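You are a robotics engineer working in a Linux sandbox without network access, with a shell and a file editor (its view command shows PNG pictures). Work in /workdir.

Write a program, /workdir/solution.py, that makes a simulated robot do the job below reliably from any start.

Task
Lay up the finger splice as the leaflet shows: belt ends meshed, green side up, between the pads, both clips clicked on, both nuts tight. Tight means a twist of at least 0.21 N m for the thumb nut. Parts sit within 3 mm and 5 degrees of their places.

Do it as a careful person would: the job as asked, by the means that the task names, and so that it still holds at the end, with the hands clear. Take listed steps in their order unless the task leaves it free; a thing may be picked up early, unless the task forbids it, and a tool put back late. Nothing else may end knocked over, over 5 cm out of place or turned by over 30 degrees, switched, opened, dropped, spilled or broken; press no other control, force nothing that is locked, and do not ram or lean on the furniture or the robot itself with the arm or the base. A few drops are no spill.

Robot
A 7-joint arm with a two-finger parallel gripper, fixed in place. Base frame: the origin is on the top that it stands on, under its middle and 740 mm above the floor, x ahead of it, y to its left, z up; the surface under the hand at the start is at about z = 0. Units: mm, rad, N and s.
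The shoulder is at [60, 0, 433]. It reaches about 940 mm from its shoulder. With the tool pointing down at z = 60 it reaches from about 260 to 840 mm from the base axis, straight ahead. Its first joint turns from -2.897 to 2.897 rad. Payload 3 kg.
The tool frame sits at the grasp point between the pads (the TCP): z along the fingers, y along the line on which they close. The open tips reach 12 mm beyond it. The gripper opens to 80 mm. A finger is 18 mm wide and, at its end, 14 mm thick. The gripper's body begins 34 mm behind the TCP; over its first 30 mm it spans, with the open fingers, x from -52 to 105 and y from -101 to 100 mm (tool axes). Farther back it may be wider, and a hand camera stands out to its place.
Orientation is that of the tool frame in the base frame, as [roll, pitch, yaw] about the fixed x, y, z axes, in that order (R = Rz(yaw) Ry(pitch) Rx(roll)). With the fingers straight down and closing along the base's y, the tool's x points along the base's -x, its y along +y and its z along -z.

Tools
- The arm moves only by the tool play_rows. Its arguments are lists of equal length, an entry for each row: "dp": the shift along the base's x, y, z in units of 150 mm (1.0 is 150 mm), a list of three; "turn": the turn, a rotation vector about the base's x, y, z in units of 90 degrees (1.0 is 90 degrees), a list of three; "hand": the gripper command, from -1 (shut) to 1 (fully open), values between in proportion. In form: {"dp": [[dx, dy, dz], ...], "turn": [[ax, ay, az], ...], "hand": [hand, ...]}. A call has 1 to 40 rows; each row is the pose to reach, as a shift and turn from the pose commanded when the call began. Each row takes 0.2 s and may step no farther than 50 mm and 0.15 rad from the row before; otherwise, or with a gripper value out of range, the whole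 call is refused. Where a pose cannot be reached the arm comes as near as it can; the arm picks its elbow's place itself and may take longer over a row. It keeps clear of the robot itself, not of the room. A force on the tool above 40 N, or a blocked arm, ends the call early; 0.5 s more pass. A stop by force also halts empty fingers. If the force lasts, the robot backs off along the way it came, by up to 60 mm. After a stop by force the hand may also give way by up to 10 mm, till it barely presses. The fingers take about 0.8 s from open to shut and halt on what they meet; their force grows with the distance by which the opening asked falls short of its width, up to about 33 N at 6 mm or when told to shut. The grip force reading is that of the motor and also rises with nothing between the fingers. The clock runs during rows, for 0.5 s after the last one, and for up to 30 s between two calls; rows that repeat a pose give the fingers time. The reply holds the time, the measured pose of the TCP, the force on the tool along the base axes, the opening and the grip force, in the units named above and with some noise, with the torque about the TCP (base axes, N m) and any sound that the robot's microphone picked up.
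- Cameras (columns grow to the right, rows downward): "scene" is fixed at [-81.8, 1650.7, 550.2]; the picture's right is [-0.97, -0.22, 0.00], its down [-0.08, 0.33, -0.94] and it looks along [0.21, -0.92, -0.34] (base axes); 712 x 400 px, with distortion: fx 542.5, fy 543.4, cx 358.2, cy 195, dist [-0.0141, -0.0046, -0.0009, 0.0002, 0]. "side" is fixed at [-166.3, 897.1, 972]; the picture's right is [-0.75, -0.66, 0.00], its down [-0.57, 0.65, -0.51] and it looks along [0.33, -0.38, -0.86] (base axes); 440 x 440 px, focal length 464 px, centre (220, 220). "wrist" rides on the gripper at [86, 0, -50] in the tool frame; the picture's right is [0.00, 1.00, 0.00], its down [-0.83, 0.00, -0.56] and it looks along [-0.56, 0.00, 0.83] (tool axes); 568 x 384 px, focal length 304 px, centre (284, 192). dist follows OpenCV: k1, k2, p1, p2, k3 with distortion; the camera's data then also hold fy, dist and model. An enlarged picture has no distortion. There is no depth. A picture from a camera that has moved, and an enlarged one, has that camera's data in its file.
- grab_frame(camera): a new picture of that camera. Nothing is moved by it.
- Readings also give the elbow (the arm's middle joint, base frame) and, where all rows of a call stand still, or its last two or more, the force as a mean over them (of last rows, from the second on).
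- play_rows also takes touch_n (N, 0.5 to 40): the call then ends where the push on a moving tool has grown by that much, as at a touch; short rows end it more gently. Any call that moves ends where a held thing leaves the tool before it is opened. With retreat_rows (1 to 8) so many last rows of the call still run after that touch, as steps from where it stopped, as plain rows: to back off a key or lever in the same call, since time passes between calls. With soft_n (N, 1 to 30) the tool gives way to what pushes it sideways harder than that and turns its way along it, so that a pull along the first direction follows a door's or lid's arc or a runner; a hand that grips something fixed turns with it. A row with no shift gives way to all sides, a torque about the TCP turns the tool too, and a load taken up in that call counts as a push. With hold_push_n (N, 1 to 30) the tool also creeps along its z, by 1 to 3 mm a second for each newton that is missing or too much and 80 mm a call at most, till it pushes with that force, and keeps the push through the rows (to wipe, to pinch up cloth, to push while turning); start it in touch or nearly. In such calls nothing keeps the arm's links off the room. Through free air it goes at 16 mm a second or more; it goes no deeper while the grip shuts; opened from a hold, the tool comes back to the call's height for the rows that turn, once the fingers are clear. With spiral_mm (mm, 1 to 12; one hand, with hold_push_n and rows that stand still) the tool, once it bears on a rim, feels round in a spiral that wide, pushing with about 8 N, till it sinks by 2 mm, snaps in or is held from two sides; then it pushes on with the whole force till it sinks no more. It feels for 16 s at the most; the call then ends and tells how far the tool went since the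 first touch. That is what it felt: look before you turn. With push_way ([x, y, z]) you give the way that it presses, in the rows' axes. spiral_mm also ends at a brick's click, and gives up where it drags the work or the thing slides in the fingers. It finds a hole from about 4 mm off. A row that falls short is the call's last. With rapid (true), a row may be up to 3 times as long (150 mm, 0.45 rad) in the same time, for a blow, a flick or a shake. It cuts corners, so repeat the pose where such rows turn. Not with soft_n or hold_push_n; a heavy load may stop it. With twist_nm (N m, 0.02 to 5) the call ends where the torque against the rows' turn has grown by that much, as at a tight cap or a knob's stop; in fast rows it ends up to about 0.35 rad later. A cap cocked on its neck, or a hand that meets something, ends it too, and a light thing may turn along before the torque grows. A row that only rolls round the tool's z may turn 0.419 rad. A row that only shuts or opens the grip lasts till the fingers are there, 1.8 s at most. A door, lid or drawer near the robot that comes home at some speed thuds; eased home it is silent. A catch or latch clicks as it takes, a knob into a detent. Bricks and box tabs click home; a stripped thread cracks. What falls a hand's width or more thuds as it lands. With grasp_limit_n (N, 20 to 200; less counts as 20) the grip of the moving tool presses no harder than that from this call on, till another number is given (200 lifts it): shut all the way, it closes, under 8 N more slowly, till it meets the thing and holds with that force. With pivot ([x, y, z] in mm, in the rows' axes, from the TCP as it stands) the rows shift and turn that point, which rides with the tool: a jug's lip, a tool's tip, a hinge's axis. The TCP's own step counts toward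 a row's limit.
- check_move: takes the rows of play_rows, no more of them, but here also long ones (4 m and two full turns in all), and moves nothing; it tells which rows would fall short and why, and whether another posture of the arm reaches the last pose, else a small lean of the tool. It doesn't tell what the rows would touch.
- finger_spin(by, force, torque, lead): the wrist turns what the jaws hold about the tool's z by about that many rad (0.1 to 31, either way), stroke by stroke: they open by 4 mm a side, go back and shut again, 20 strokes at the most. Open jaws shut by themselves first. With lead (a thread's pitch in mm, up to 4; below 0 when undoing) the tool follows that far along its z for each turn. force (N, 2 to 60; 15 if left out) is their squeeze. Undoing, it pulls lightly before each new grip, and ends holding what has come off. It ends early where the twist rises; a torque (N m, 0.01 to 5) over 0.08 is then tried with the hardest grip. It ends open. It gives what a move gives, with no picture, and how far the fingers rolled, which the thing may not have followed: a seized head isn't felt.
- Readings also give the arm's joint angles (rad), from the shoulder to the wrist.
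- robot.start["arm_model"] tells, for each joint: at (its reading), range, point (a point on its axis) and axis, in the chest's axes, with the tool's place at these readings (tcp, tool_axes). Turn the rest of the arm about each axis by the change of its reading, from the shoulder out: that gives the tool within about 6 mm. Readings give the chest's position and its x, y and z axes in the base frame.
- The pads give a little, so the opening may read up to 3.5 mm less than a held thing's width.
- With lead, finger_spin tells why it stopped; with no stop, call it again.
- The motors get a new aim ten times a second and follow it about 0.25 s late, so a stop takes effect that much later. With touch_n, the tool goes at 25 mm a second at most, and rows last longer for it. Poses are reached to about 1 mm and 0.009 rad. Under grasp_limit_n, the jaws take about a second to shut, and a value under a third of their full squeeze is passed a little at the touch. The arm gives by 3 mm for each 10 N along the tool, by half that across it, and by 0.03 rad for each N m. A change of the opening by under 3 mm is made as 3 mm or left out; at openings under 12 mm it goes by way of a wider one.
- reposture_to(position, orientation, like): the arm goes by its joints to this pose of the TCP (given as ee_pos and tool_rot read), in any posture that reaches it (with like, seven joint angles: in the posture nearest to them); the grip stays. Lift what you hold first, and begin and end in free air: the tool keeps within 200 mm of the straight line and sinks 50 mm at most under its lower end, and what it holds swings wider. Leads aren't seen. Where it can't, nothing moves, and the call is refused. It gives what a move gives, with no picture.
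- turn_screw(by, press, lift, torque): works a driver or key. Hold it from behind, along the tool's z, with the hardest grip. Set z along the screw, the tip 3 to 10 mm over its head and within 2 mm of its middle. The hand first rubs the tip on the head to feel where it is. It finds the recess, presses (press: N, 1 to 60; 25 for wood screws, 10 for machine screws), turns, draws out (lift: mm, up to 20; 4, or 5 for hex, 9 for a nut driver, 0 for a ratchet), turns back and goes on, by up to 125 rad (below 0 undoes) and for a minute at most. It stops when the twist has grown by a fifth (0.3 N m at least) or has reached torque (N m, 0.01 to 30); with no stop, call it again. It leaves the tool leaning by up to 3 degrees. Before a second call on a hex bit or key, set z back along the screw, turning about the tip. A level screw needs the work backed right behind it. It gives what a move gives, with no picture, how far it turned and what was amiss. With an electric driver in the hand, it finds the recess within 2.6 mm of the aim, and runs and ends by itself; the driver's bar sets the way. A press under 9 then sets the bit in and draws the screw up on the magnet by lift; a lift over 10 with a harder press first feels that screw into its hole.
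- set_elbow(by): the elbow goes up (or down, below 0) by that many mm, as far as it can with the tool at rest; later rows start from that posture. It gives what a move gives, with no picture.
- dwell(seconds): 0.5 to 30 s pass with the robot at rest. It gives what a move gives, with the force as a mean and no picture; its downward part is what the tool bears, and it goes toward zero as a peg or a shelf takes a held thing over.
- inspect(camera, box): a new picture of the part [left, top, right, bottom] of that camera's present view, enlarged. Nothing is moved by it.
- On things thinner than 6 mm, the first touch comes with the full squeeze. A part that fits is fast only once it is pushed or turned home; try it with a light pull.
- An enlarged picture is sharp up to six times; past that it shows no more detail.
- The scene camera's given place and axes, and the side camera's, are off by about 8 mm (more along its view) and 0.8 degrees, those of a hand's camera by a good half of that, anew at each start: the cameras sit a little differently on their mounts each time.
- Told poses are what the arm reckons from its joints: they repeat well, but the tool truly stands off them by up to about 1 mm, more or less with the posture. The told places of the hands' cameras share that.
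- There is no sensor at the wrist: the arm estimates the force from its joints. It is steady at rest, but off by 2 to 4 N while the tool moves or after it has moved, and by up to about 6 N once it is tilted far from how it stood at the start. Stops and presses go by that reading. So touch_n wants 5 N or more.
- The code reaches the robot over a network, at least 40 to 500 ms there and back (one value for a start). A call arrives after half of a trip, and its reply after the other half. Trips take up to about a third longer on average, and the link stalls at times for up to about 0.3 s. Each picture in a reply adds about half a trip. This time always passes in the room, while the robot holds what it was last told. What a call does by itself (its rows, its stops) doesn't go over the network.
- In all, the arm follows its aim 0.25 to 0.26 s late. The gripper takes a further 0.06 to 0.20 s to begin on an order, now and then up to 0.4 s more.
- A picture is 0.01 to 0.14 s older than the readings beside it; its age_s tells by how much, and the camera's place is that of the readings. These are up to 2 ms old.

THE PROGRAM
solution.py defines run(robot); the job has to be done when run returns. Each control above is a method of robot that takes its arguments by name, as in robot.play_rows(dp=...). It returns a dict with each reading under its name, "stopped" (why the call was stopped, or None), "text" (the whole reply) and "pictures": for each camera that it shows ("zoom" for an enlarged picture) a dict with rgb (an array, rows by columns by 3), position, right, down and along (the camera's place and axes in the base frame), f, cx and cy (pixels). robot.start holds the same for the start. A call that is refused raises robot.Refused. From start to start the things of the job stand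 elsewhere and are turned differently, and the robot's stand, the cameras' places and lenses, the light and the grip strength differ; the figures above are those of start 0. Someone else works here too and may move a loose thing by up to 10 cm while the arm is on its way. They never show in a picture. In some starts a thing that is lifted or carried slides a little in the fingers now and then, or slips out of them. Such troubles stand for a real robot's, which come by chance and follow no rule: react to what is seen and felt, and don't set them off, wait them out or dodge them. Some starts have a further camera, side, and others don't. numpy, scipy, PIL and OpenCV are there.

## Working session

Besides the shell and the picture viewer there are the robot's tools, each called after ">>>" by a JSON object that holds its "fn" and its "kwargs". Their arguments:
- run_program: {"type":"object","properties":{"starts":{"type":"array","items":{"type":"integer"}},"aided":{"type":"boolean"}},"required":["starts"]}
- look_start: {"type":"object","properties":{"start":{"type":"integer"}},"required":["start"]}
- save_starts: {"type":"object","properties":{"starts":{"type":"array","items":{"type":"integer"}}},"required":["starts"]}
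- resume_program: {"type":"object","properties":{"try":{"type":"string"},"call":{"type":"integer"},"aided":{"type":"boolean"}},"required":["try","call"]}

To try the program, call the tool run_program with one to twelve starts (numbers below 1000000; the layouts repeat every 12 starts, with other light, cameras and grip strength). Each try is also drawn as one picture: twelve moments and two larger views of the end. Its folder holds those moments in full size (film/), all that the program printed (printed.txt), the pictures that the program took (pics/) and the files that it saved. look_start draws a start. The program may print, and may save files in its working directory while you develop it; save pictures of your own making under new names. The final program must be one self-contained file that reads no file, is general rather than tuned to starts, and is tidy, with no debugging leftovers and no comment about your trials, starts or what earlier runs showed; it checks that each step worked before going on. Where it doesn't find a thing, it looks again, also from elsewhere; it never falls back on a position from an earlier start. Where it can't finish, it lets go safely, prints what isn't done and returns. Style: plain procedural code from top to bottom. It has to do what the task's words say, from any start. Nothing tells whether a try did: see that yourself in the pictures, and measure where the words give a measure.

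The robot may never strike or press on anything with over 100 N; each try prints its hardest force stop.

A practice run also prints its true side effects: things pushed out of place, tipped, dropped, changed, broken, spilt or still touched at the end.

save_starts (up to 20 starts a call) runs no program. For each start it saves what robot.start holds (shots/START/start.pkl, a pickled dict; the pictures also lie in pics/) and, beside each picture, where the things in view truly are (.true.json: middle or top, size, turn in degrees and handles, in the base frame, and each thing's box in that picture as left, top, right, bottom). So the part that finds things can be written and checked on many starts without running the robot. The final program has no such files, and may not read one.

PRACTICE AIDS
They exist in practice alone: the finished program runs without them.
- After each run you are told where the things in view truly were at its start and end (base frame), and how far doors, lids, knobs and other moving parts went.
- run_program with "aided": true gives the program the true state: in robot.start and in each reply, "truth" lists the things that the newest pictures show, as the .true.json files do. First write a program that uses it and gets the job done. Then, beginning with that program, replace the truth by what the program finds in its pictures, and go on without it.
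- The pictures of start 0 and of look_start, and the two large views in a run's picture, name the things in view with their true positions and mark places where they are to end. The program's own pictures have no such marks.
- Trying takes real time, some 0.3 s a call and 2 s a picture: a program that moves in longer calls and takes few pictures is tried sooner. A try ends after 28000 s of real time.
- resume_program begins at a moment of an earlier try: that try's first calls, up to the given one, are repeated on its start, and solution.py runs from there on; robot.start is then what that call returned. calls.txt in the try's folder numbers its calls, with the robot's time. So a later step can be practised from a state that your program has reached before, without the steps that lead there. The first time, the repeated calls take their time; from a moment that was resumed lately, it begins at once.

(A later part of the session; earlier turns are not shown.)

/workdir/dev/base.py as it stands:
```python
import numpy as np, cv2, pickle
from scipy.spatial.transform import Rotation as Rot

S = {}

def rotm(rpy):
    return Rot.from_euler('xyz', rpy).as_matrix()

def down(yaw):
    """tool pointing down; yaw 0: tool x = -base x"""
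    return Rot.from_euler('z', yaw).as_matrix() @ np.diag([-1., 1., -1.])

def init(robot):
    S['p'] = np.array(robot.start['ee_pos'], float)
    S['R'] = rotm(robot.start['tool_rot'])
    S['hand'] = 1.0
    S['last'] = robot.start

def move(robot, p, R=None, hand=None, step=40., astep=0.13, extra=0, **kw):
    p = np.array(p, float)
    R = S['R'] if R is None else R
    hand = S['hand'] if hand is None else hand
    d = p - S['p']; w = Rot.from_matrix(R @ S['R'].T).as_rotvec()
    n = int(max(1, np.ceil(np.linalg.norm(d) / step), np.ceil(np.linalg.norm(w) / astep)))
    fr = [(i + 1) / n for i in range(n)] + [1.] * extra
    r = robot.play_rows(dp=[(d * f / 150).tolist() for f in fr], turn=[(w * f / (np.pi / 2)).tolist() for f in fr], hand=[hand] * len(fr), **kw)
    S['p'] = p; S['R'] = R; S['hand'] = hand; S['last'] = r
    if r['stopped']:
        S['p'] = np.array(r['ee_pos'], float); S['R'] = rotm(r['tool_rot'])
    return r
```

>>> {"fn": "run_program", "kwargs": {"starts": [1], "aided": true}}

```text
start 1: the program ran to its end; ended at 5 s after 10 calls; force stops 0; side effects: none; picture: runs/003_start1/film.png
truly, at the start (base frame, mm): fingered belt end middle [616.0, 545.0, 17.0], turned -102.0 degrees; silicone pad middle [287.0, 198.0, 5.0], turned -92.0 degrees; fingered belt end middle [688.0, 529.0, 17.0], turned -102.0 degrees; silicone pad middle [319.0, 9.0, 5.0], turned -107.0 degrees; pressure plate middle [568.0, 98.0, 6.0], turned 14.0 degrees; hold-down clip middle [726.0, 391.0, 9.0], turned 33.0 degrees; thumb nut middle [459.0, -42.0, 9.0], turned -121.0 degrees; hold-down clip middle [726.0, 276.0, 9.0], turned -24.0 degrees; thumb nut middle [415.0, -87.0, 9.0], turned -151.0 degrees; leaflet middle [739.0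, -7.0, 133.0], turned -136.0 degrees
truly, at the end (base frame, mm): fingered belt end middle [616.0, 545.0, 17.0], turned -102.0 degrees; silicone pad middle [287.0, 198.0, 5.0], turned -92.0 degrees; fingered belt end middle [688.0, 529.0, 17.0], turned -102.0 degrees; silicone pad middle [319.0, 9.0, 5.0], turned -107.0 degrees; pressure plate middle [568.0, 98.0, 6.0], turned 14.0 degrees; hold-down clip middle [726.0, 391.0, 9.0], turned 33.0 degrees; thumb nut middle [459.0, -42.0, 9.0], turned -121.0 degrees; hold-down clip middle [726.0, 276.0, 9.0], turned -24.0 degrees; thumb nut middle [415.0, -87.0, 9.0], turned -151.0 degrees; leaflet middle [739.0, -7.0, 133.0], turned -136.0 degrees; belt rest middle [654.0, 546.0, 7.0], turned -102.0 degrees
: 'thumb nut', 'centre': [415.0, -87.0, 9.0], 'size': [30.0, 30.0, 18.0], 'yaw': -151.0, 'tilt': 0, 'foot_top_z': [0.0, 18.0]}, {'name': 'leaflet', 'centre': [739.0, -7.0, 133.0], 'size': [420.0, 193.0, 265.0], 'yaw': -136.0, 'tilt': 0, 'foot_top_z': [0.0, 265.0]}]
1.19 times; it has an f, cx and cy of its own
{'position': array([431.4,   3.6, 408.3]), 'right': array([3.1e-03, 1.0e+00, 6.0e-04]), 'down': array([ 0.8266, -0.0029,  0.5628]), 'along': array([ 0.5628, -0.0013, -0.8266]), 'f': 360.0, 'cx': 336.6, 'cy': 156.4, 'age_s': 0.046} (384, 568, 3)
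time: 2.1
ee_pos: [499.8, 99.6, 380.5]
tool_rot: [-3.138, 0.0, 2.339]
ft_force: [1.7, 0.0, -1.9]
ft_torque: [-0.17, -0.02, -0.03]
grip_width: 80.0
grasp_force: 0.0
joint angles: [0.005, -0.229, 0.215, 2.457, 0.058, 0.909, 0.981]
elbow: [67.0, 17.9, 758.9]
joints allow a turn about the tool's z of: [1.745, -4.712]
chest position: [-0.2, 0.0, 433.0]
chest axes: [[1.0, 0.0, 0.0], [0.0, 1.0, 0.0], [0.0, 0.0, 1.0]] []
[{'name': 'fingered belt end', 'centre': [616.0, 545.0, 17.0], 'size': [158.0, 40.0, 5.0], 'yaw': -102.0, 'tilt': 0, 'foot_top_z': [14.0, 19.0]}, {'name': 'silicone pad', 'centre': [287.0, 198.0, 5.0], 'size': [56.0, 40.0, 10.0], 'yaw': -92.0, 'tilt': 0, 'foot_top_z': [0.0, 10.0]}, {'name': 'fingered belt end', 'centre': [688.0, 529.0, 17.0], 'size': [158.0, 40.0, 5.0], 'yaw': -102.0, 'tilt': 0, 'foot_top_z': [14.0, 19.0]}, {'name': 'silicone pad', 'centre': [319.0, 9.0, 5.0], 'size': [56.0, 40.0, 10.0], 'yaw': -107.0, 'tilt': 0, 'foot_top_z': [0.0, 10.0]}, {'name': 'pressure plate', 'centre': [568.0, 98.0, 6.0], 'size': [50.0, 124.0, 12.0], 'yaw': 14.0, 'tilt': 0, 'foot_top_z': [0.0, 12.0]}, {'name': 'hold-down clip', 'centre': [726.0, 391.0, 9.0], 'size': [18.0, 72.0, 29.0], 'yaw': 33.0, 'tilt': 90, 'foot_top_z': [0.0, 18.0]}, {'name': 'thumb nut', 'centre': [459.0, -42.0, 9.0], 'size': [30.0, 30.0, 18.0], 'yaw': -121.0, 'tilt': 0, 'foot_top_z': [0.0, 18.0]}, {'name': 'hold-down clip', 'centre': [726.0, 276.0, 9.0], 'size': [18.0, 72.0, 29.0], 'yaw': -24.0, 'tilt': 90, 'foot_top_z': [0.0, 18.0]}, {'name': 'thumb nut', 'centre': [415.0, -87.0, 9.0], 'size': [30.0, 30.0, 18.0], 'yaw': -151.0, 'tilt': 0, 'foot_top_z': [0.0, 18.0]}, {'name': 'leaflet', 'centre': [739.0, -7.0, 133.0], 'size': [420.0, 193.0, 265.0], 'yaw': -136.0, 'tilt': 0, 'foot_top_z': [0.0, 265.0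]}, {'name': 'belt rest', 'centre': [654.0, 546.0, 7.0], 'size': [104.0, 130.0, 14.0], 'yaw': -102.0, 'tilt': 0, 'foot_top_z': [0.0, 14.0]}]
```

```bash
cd /workdir; ls -R runs/003_start1; cat runs/003_start1/calls.txt; python3 -c "
from PIL import Image
import glob
f=sorted(glob.glob('runs/003_start1/pics/*.png'));print(f)
ims=[Image.open(x) for x in f if 'zoom' in x or 'wrist' in x]
M=Image.new('RGB',(712*3,400*3))
for k,i in enumerate(ims[:9]): M.paste(i,((k%3)*712,(k//3)*400))
M.save('pics/m.png')
"
```

```text
runs/003_start1:
calls.txt
film
film.png
pics
printed.txt
solution.py

runs/003_start1/film:
00_0s.png
01_0s.png
02_0s.png
03_0s.png
04_0s.png
05_0s.png
06_5s.png
07_5s.png
08_5s.png
09_5s.png
10_5s.png
11_5s.png

runs/003_start1/pics:
000_scene.json
000_scene.png
000_side.json
000_side.png
000_wrist.json
000_wrist.png
001_zoom.json
001_zoom.png
003_wrist.json
003_wrist.png
004_zoom.json
004_zoom.png
005_zoom.json
005_zoom.png
006_zoom.json
006_zoom.png
007_zoom.json
007_zoom.png
008_zoom.json
008_zoom.png
010_wrist.json
010_wrist.png
1 0.1 s inspect
2 2.1 s play_rows
3 2.2 s grab_frame
4 2.4 s inspect
5 2.5 s inspect
6 2.6 s inspect
7 2.8 s inspect
8 2.9 s inspect
9 4.7 s play_rows
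10 4.8 s grab_frame
['runs/003_start1/pics/000_scene.png', 'runs/003_start1/pics/000_side.png', 'runs/003_start1/pics/000_wrist.png', 'runs/003_start1/pics/001_zoom.png', 'runs/003_start1/pics/003_wrist.png', 'runs/003_start1/pics/004_zoom.png', 'runs/003_start1/pics/005_zoom.png', 'runs/003_start1/pics/006_zoom.png', 'runs/003_start1/pics/007_zoom.png', 'runs/003_start1/pics/008_zoom.png', 'runs/003_start1/pics/010_wrist.png']
```

View /workdir/pics/m.png

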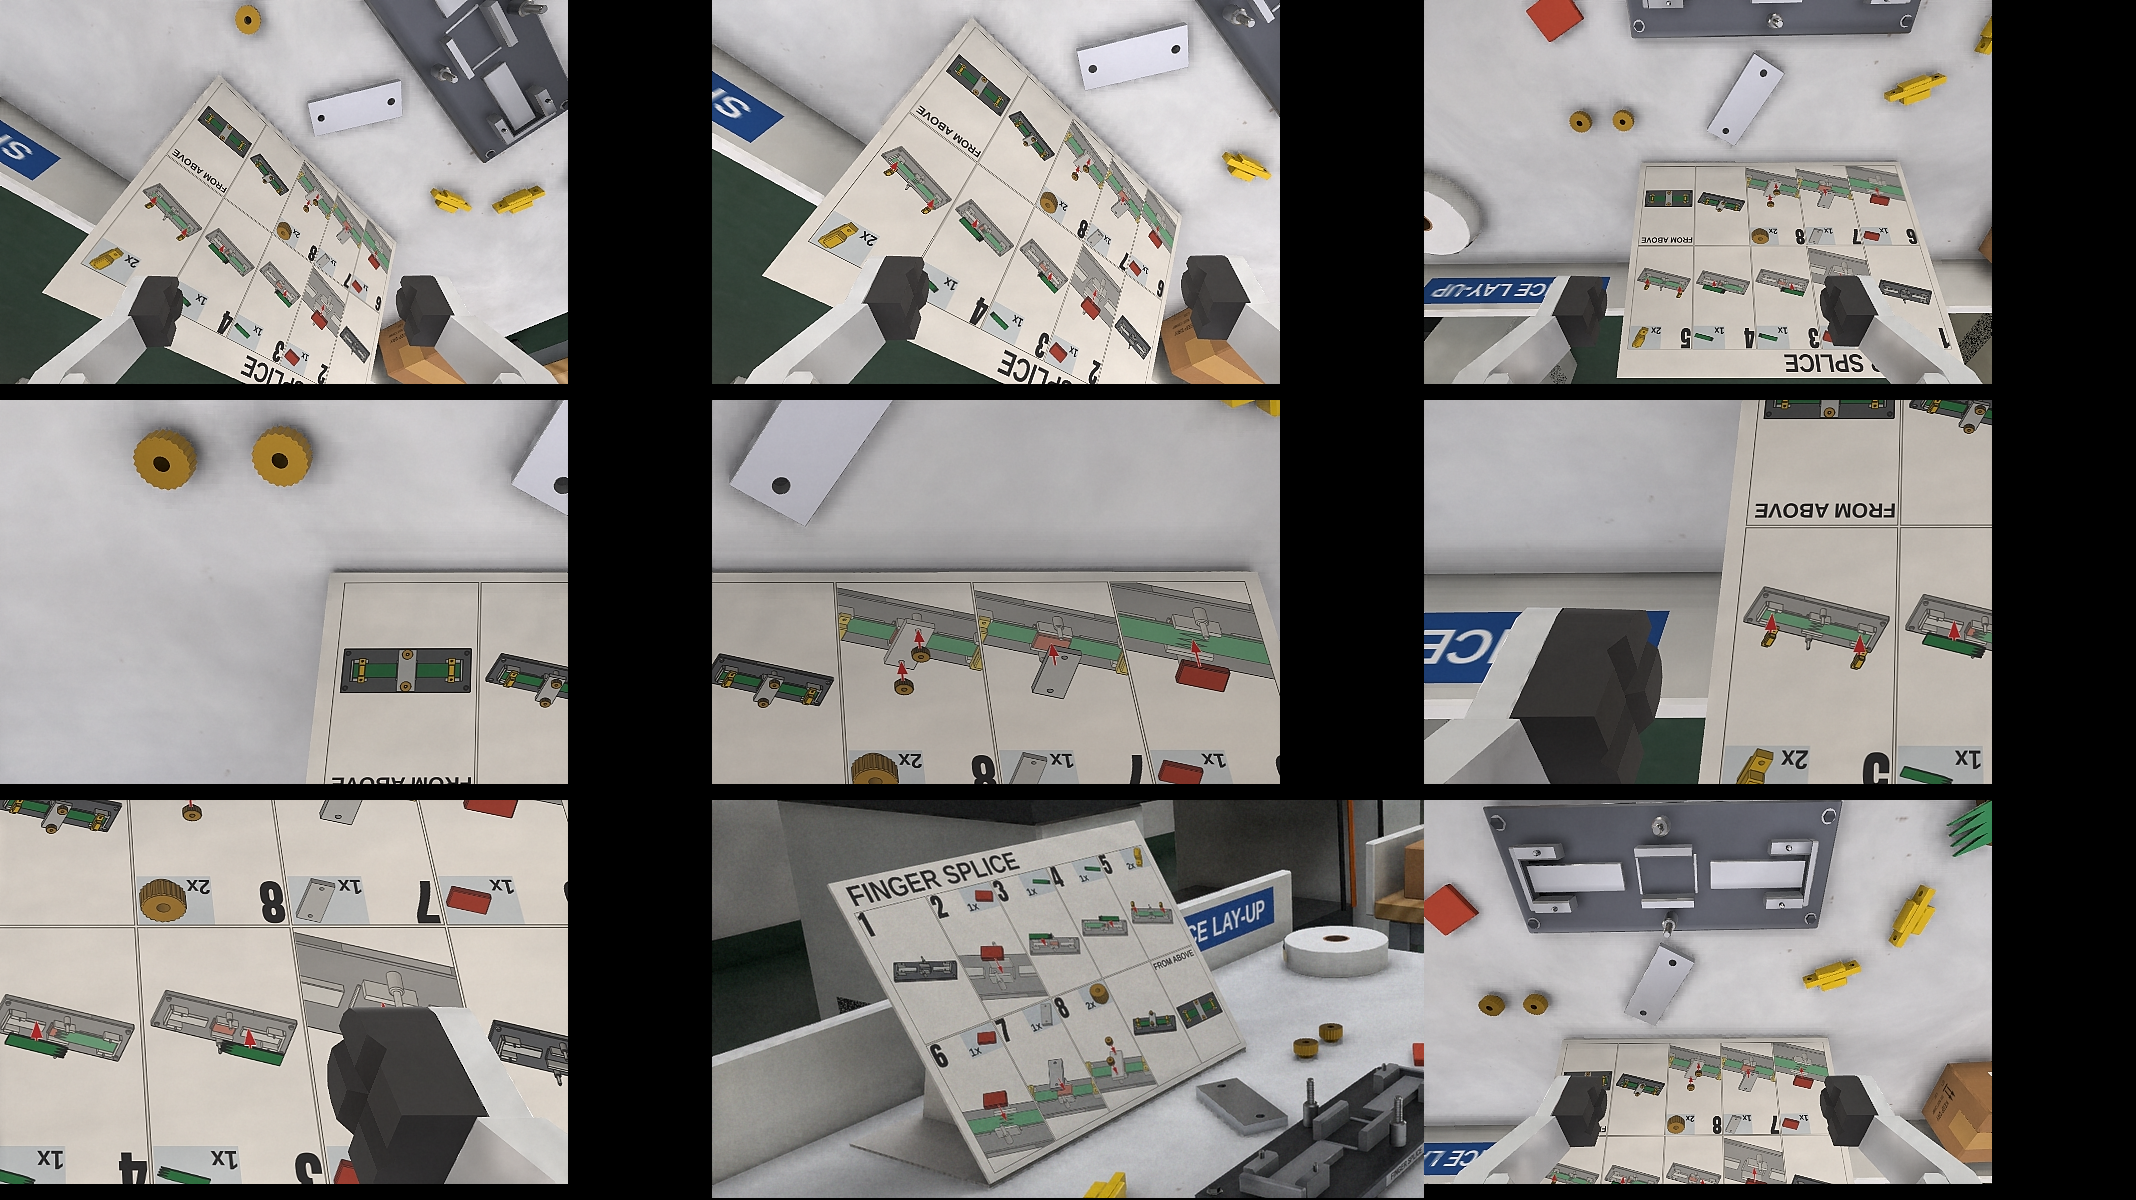

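```bash
cd /workdir; cat > dev/cam.py <<'EOF'
import json, numpy as np, cv2
from PIL import Image
def load(path):
    d=json.load(open(path.replace('.png','.json')))
    for k in ('position','right','down','along'): d[k]=np.array(d[k],float)
    d['rgb']=np.array(Image.open(path).convert('RGB'))
    return d
def back(c,u,v,z):
    d=c['along']+c['right']*(u-c['cx'])/c['f']+c['down']*(v-c['cy'])/c['f']
    return c['position']+d*(z-c['position'][2])/d[2]
def proj(c,P):
    d=np.array(P,float)-c['position']
    z=d@c['along']
    return np.stack([c['cx']+c['f']*(d@c['right'])/z,c['cy']+c['f']*(d@c['down'])/z],-1)
def montage(files,out,n=3,scale=1,rot=False):
    ims=[Image.open(f).convert('RGB') if isinstance(f,str) else Image.fromarray(f) for f in files]
    if rot: ims=[i.rotate(180) for i in ims]
    if scale!=1: ims=[i.resize((int(i.size[0]*scale),int(i.size[1]*scale)),Image.LANCZOS) for i in ims]
    w=max(i.size[0] for i in ims);h=max(i.size[1] for i in ims)
    M=Image.new('RGB',(w*n,h*((len(ims)+n-1)//n)))
    for k,i in enumerate(ims): M.paste(i,((k%n)*w,(k//n)*h))
    M.save(out)
EOF
python3 -c "
import sys; sys.path.insert(0,'dev')
from cam import *
c=load('runs/003_start1/pics/010_wrist.png')
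print({k:v for k,v in c.items() if k!='rgb'})
for uv in [(74,22),(405,16),(109,123),(388,119),(243,68)]: print(back(c,*uv,12))
"
```

```text
{'position': array([460.6, 313.6, 348.9]), 'right': array([0.7197, 0.6943, 0.0039]), 'down': array([ 0.5717, -0.5957,  0.5642]), 'along': array([ 0.394 , -0.4039, -0.8257]), 'f': 303.7, 'cx': 284.0, 'cy': 192.0, 'age_s': 0.031}
[335.85595729 151.50083259  12.        ]
[562.86939685 377.38599283  12.        ]
[407.5352786   78.00267286  12.        ]
[637.13831423 305.5444171   12.        ]
[480.82045965 232.48011614  12.        ]
```

```bash
cd /workdir; cat >> dev/base.py <<'EOF'

CAM_T = np.array([86., 0., -50.])
CAM_A = np.array([-0.5615, 0., 0.8274])

def tilted(yaw, pitch):
    """pitch>0: fingers lean towards the heading"""
    return Rot.from_euler('z', yaw).as_matrix() @ Rot.from_euler('y', -pitch).as_matrix() @ np.diag([-1., 1., -1.])

def look(robot, target, yaw, pitch, dist):
    R = tilted(yaw, pitch)
    p = np.array(target, float) - R @ CAM_A * dist - R @ CAM_T
    r = move(robot, p, R, extra=1)
    e = np.array(r['ee_pos']) - p
    if np.linalg.norm(e) > 3 or r['stopped']:
        print('short', p, r['text'])
    return r

def pix(c, P):
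    d = np.array(P, float) - c['position']
    z = d @ c['along']
    return np.array([c['cx'] + c['f'] * (d @ c['right']) / z, c['cy'] + c['f'] * (d @ c['down']) / z])

def zoom(robot, c, P, k):
    u, v = pix(c, P)
    w, h = 568 / k, 384 / k
    l = np.clip(u - w / 2, 0, 568 - w); t = np.clip(v - h / 2, 0, 384 - h)
    return robot.inspect(camera='wrist', box=[int(l), int(t), int(l + w), int(t + h)])['pictures']['zoom']
EOF
cat dev/base.py > solution.py; cat >> solution.py <<'EOF'

def run(robot):
    init(robot)
    J = np.array([486., 228., 25.]); a = np.radians(45); ex = np.array([np.cos(a), np.sin(a), 0])
    move(robot, [480, 200, 360], down(0))
    for yaw, pitch, dist in [(-45, -34, 300), (-45, 0, 280), (45, 0, 280), (45, 20, 300), (135, 0, 280)]:
        look(robot, J, np.radians(yaw), np.radians(pitch), dist)
        c = robot.grab_frame(camera='wrist')['pictures']['wrist']
        for s in (-120, 0, 120):
            zoom(robot, c, J + ex * s, 3.0)
    look(robot, [650, 530, 19], np.radians(45), np.radians(-5), 280)
    c = robot.grab_frame(camera='wrist')['pictures']['wrist']
    zoom(robot, c, [650, 530, 19], 2)
    zoom(robot, c, [640, 480, 19], 3.5)
    for P in ([726, 391, 9], [726, 276, 9], [568, 98, 6], [459, -42, 9], [287, 198, 5]):
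        for yaw in (60, 0):
            look(robot, P, np.radians(yaw), np.radians(0), 260)
            c = robot.grab_frame(camera='wrist')['pictures']['wrist']
            zoom(robot, c, P, 3.0 if P[2] == 6 else 5)
EOF
```

```text
(no output)
```

>>> {"fn": "run_program", "kwargs": {"starts": [1]}}

```text
start 1: the program ran to its end; ended at 51 s after 60 calls; force stops 0; side effects: none; picture: runs/004_start1/film.png
truly, at the start (base frame, mm): fingered belt end middle [616.0, 545.0, 17.0], turned -102.0 degrees; silicone pad middle [287.0, 198.0, 5.0], turned -92.0 degrees; fingered belt end middle [688.0, 529.0, 17.0], turned -102.0 degrees; silicone pad middle [319.0, 9.0, 5.0], turned -107.0 degrees; pressure plate middle [568.0, 98.0, 6.0], turned 14.0 degrees; hold-down clip middle [726.0, 391.0, 9.0], turned 33.0 degrees; thumb nut middle [459.0, -42.0, 9.0], turned -121.0 degrees; hold-down clip middle [726.0, 276.0, 9.0], turned -24.0 degrees; thumb nut middle [415.0, -87.0, 9.0], turned -151.0 degrees; leaflet middle [739.0, -7.0, 133.0], turned -136.0 degrees
truly, at the end (base frame, mm): fingered belt end middle [616.0, 545.0, 17.0], turned -102.0 degrees; silicone pad middle [287.0, 198.0, 5.0], turned -92.0 degrees; fingered belt end middle [688.0, 529.0, 17.0], turned -102.0 degrees; silicone pad middle [319.0, 9.0, 5.0], turned -107.0 degrees; pressure plate middle [568.0, 98.0, 6.0], turned 14.0 degrees; hold-down clip middle [726.0, 391.0, 9.0], turned 33.0 degrees; thumb nut middle [459.0, -42.0, 9.0], turned -121.0 degrees; hold-down clip middle [726.0, 276.0, 9.0], turned -24.0 degrees; thumb nut middle [415.0, -87.0, 9.0], turned -151.0 degrees
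```

```bash
cd /workdir; cat runs/004_start1/printed.txt; python3 -c "
import sys,glob; sys.path.insert(0,'dev')
from cam import *
f=sorted(glob.glob('runs/004_start1/pics/*.png'))[3:];print([x[-13:] for x in f])
montage(f[:12],'pics/m.png',4,0.9)
montage(f[12:23],'pics/m2.png',4,0.9)
montage(f[24::2],'pics/m3.png',4,0.9)
"
```

```text
['003_wrist.png', '/004_zoom.png', '/005_zoom.png', '/006_zoom.png', '009_wrist.png', '/010_zoom.png', '/011_zoom.png', '/012_zoom.png', '014_wrist.png', '/015_zoom.png', '/016_zoom.png', '/017_zoom.png', '020_wrist.png', '/021_zoom.png', '/022_zoom.png', '/023_zoom.png', '025_wrist.png', '/026_zoom.png', '/027_zoom.png', '/028_zoom.png', '031_wrist.png', '/032_zoom.png', '/033_zoom.png', '035_wrist.png', '/036_zoom.png', '039_wrist.png', '/040_zoom.png', '042_wrist.png', '/043_zoom.png', '046_wrist.png', '/047_zoom.png', '049_wrist.png', '/050_zoom.png', '053_wrist.png', '/054_zoom.png', '056_wrist.png', '/057_zoom.png', '060_wrist.png', '/061_zoom.png', '063_wrist.png', '/064_zoom.png', '067_wrist.png', '/068_zoom.png']
```

View /workdir/pics/m.png

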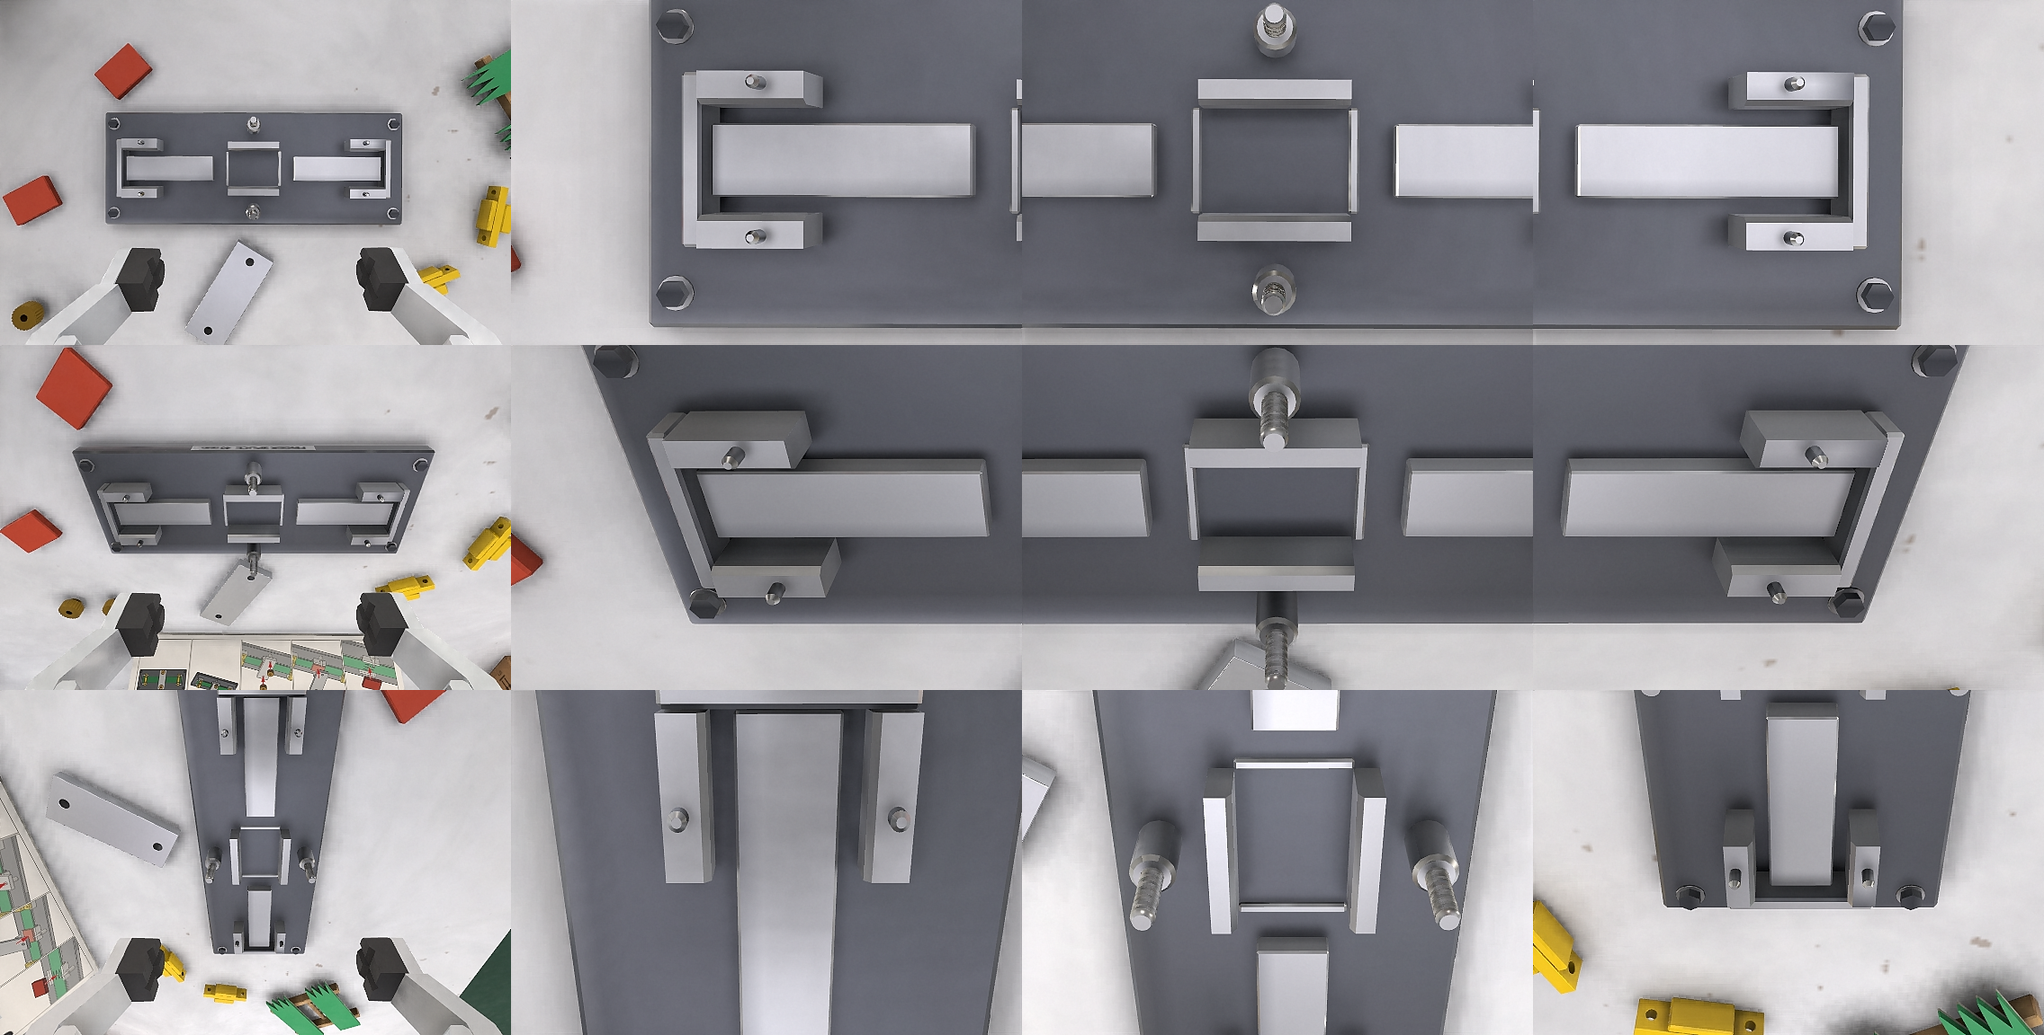

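View /workdir/pics/m2.png

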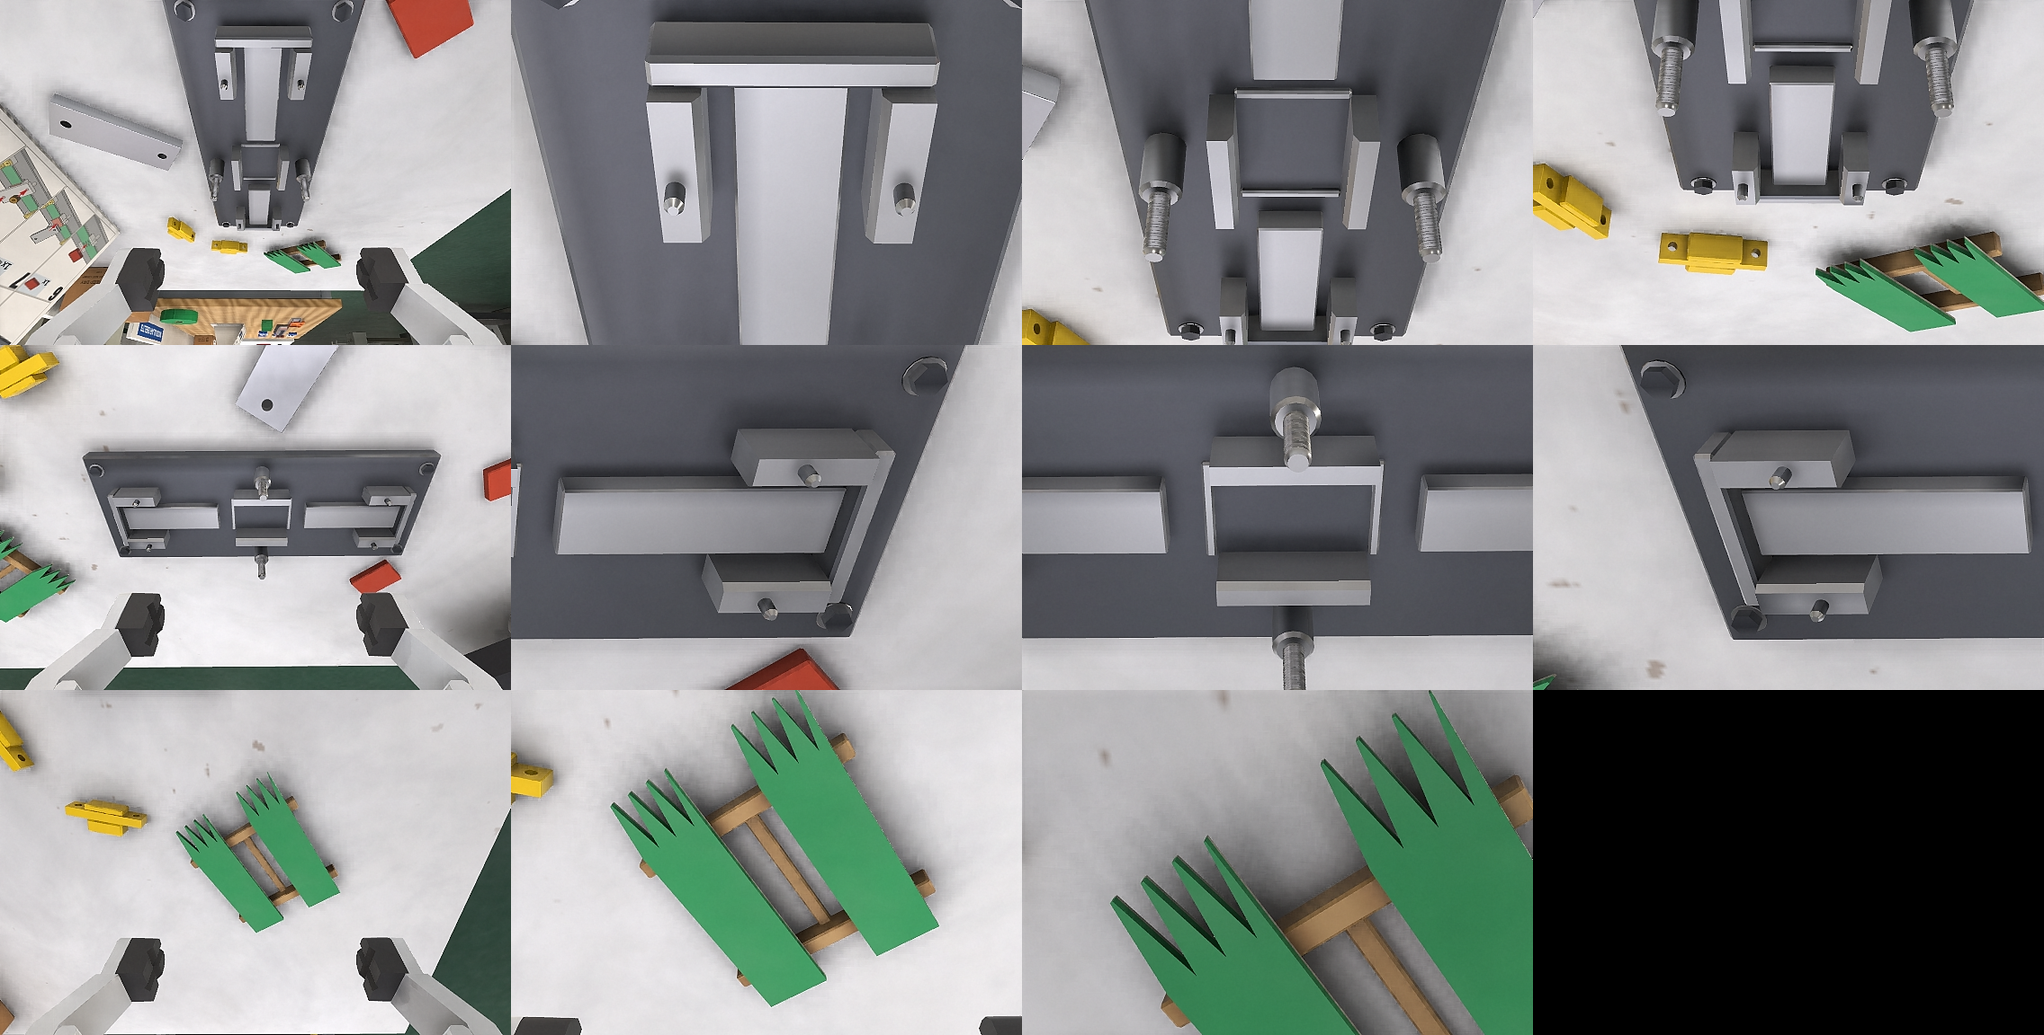

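View /workdir/pics/m3.png

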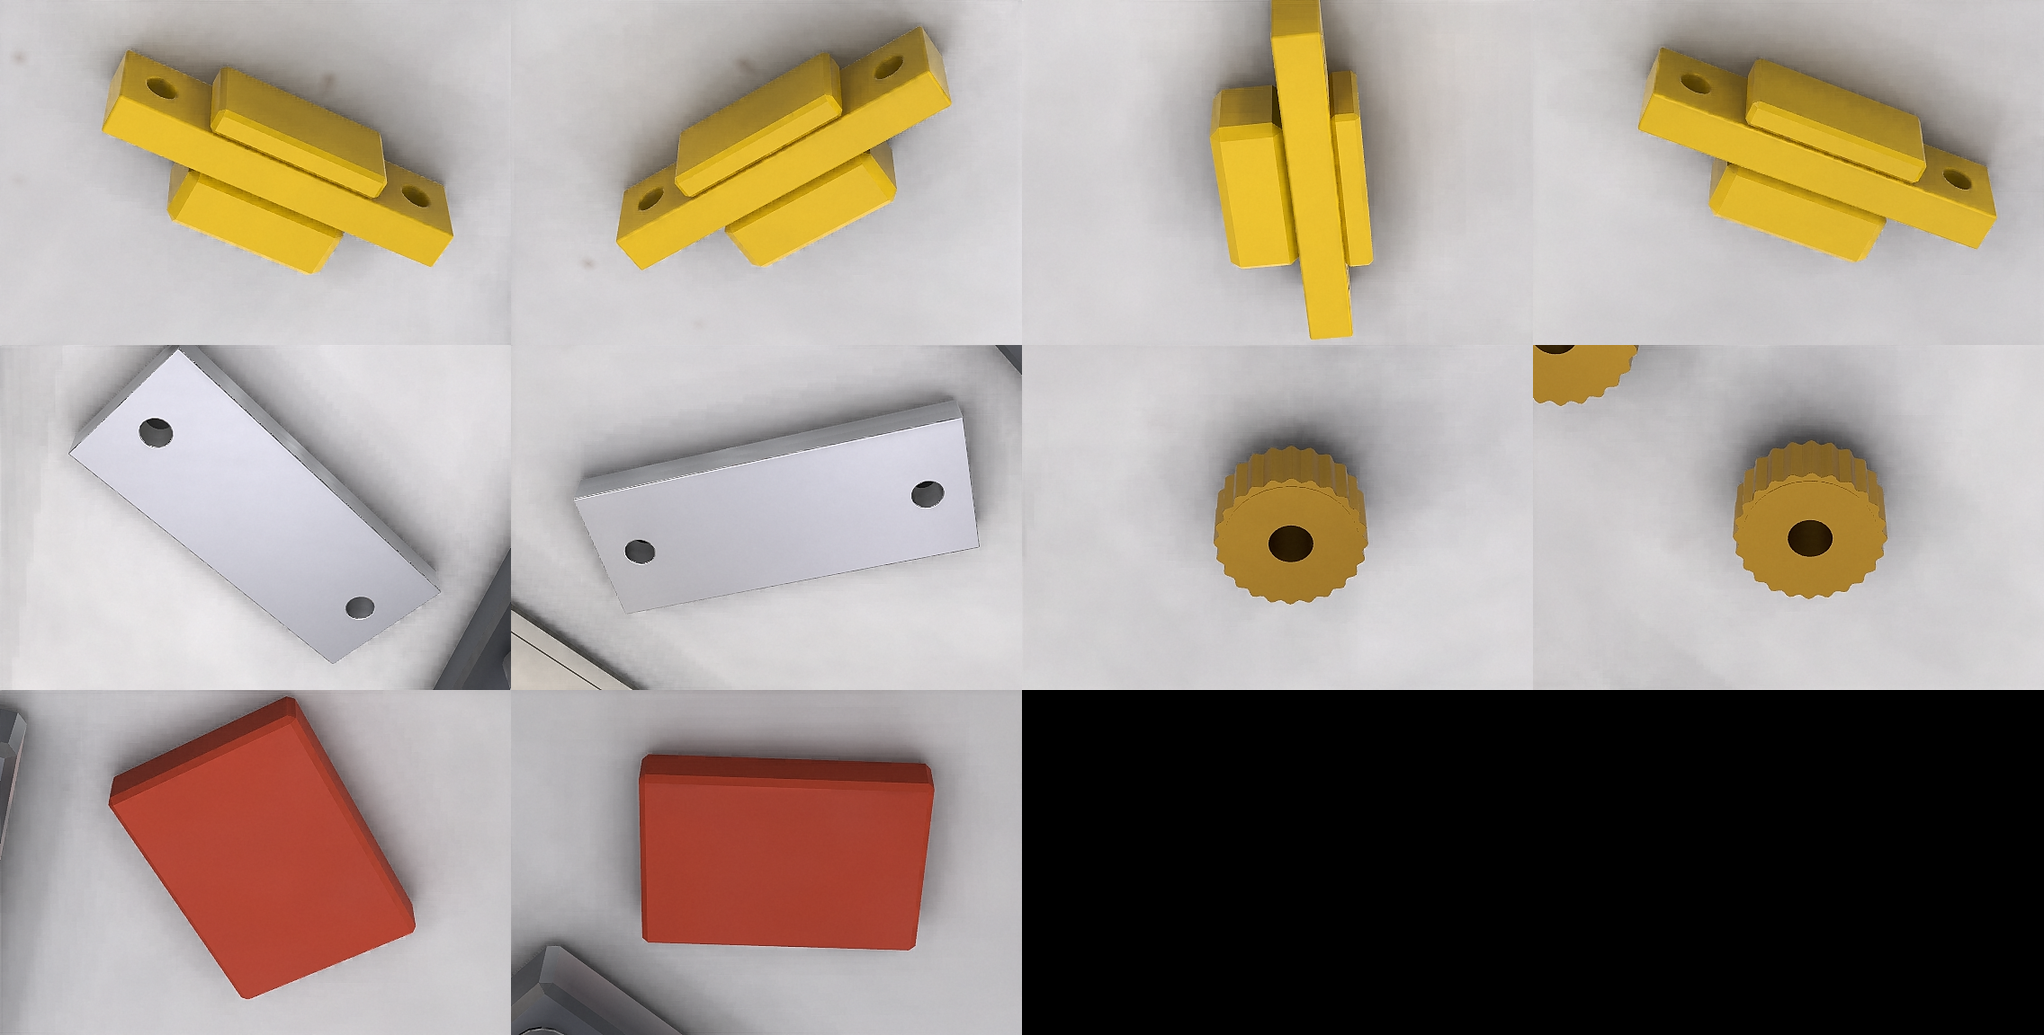

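```bash
cd /workdir; cat dev/base.py > solution.py; cat >> solution.py <<'EOF'

def zoomc(robot, cam, c, P, k):
    u, v = pix(c, P)
    H, W = c['rgb'].shape[:2]
    w, h = W / k, H / k
    l = np.clip(u - w / 2, 0, W - w); t = np.clip(v - h / 2, 0, H - h)
    return robot.inspect(camera=cam, box=[int(l), int(t), int(l + w), int(t + h)])['pictures']['zoom']

def run(robot):
    init(robot)
    sc = robot.start['pictures']['scene']
    move(robot, [500, 100, 380], down(np.radians(-46)))
    c = robot.grab_frame(camera='wrist')['pictures']['wrist']
    for u, v in ((240, 283), (240, 335), (298, 283), (357, 283), (243, 200), (297, 203)):
        robot.inspect(camera='wrist', box=[u - 40, v - 27, u + 40, v + 27])
    move(robot, [450, 450, 300], down(0))
    # side view of the gripper
    d = np.array([500, 560, 0]) - sc['position']; a = np.arctan2(d[1], d[0])
    for yaw in (a + np.pi / 2, a + np.pi):
        r = move(robot, [500, 560, 200], down(yaw), extra=1)
        print(r['text'])
        zoomc(robot, 'scene', sc, [500, 560, 270], 1.8)
        zoomc(robot, 'scene', sc, [500, 560, 215], 6)
    c = robot.grab_frame(camera='wrist')['pictures']['wrist']
    for hand in (1, 0, -1):
        r = move(robot, S['p'], hand=hand, extra=4)
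        print(r['grip_width'])
        robot.inspect(camera='wrist', box=[110, 230, 290, 384])
        robot.inspect(camera='wrist', box=[278, 230, 458, 384])
    zoomc(robot, 'scene', sc, [500, 560, 215], 6)
    zoomc(robot, 'scene', sc, [0, 0, 100], 2.5)
    zoomc(robot, 'side', robot.start['pictures']['side'], [0, 0, 100], 2.5)
EOF
```

```text
(no output)
```

>>> {"fn": "run_program", "kwargs": {"starts": [1]}}

```text
start 1: the program ran to its end; ended at 20 s after 28 calls; force stops 0; side effects: none; picture: runs/005_start1/film.png
truly, at the start (base frame, mm): fingered belt end middle [616.0, 545.0, 17.0], turned -102.0 degrees; silicone pad middle [287.0, 198.0, 5.0], turned -92.0 degrees; fingered belt end middle [688.0, 529.0, 17.0], turned -102.0 degrees; silicone pad middle [319.0, 9.0, 5.0], turned -107.0 degrees; pressure plate middle [568.0, 98.0, 6.0], turned 14.0 degrees; hold-down clip middle [726.0, 391.0, 9.0], turned 33.0 degrees; thumb nut middle [459.0, -42.0, 9.0], turned -121.0 degrees; hold-down clip middle [726.0, 276.0, 9.0], turned -24.0 degrees; thumb nut middle [415.0, -87.0, 9.0], turned -151.0 degrees; leaflet middle [739.0, -7.0, 133.0], turned -136.0 degrees
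truly, at the end (base frame, mm): fingered belt end middle [616.0, 545.0, 17.0], turned -102.0 degrees; silicone pad middle [287.0, 198.0, 5.0], turned -92.0 degrees; fingered belt end middle [688.0, 529.0, 17.0], turned -102.0 degrees; silicone pad middle [319.0, 9.0, 5.0], turned -107.0 degrees; pressure plate middle [568.0, 98.0, 6.0], turned 14.0 degrees; hold-down clip middle [726.0, 391.0, 9.0], turned 33.0 degrees; thumb nut middle [459.0, -42.0, 9.0], turned -121.0 degrees; hold-down clip middle [726.0, 276.0, 9.0], turned -24.0 degrees; thumb nut middle [415.0, -87.0, 9.0], turned -151.0 degrees; belt rest middle [654.0, 546.0, 7.0], turned -102.0 degrees
time: 8.0
ee_pos: [499.9, 559.7, 200.9]
tool_rot: [-3.141, 0.004, 2.728]
ft_force: [1.6, -0.3, -1.1]
ft_torque: [-0.12, -0.13, 0.04]
grip_width: 80.0
grasp_force: 0.0
joint angles: [0.648, 0.812, 0.321, 1.504, -0.307, 0.874, 1.487]
elbow: [270.1, 192.0, 593.8]
joints allow a turn about the tool's z of: [1.047, -5.411]
chest position: [-0.2, 0.0, 433.0]
chest axes: [[1.0, 0.0001, 0.0], [-0.0001, 1.0, 0.0], [0.0, 0.0, 1.0]]
time: 12.4
ee_pos: [500.2, 559.8, 200.1]
tool_rot: [3.136, 0.002, -1.986]
ft_force: [1.5, 0.0, -0.3]
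ft_torque: [-0.08, 0.13, 0.14]
grip_width: 80.0
grasp_force: 0.1
joint angles: [0.443, 0.894, 0.592, 1.487, -0.564, 0.935, 0.044]
elbow: [301.1, 164.9, 578.1]
joints allow a turn about the tool's z of: [2.618, -3.84]
chest position: [-0.2, 0.0, 433.0]
chest axes: [[1.0, 0.0, 0.0], [0.0, 1.0, 0.0], [0.0, 0.0, 1.0]]
80.0
40.0
0.0
```

```bash
cd /workdir; python3 -c "
import sys,glob; sys.path.insert(0,'dev')
from cam import *
f=[x for x in sorted(glob.glob('runs/005_start1/pics/*.png')) if 'zoom' in x];print([x[-12:] for x in f])
montage(f[:6],'pics/m.png',3,0.8,rot=True)
montage(f[6:10]+f[16:18],'pics/m2.png',2,1)
montage(f[10:16],'pics/m3.png',6,0.7)
"
```

```text
['003_zoom.png', '004_zoom.png', '005_zoom.png', '006_zoom.png', '007_zoom.png', '008_zoom.png', '012_zoom.png', '013_zoom.png', '016_zoom.png', '017_zoom.png', '020_zoom.png', '021_zoom.png', '023_zoom.png', '024_zoom.png', '027_zoom.png', '028_zoom.png', '029_zoom.png', '030_zoom.png', '031_zoom.png']
```

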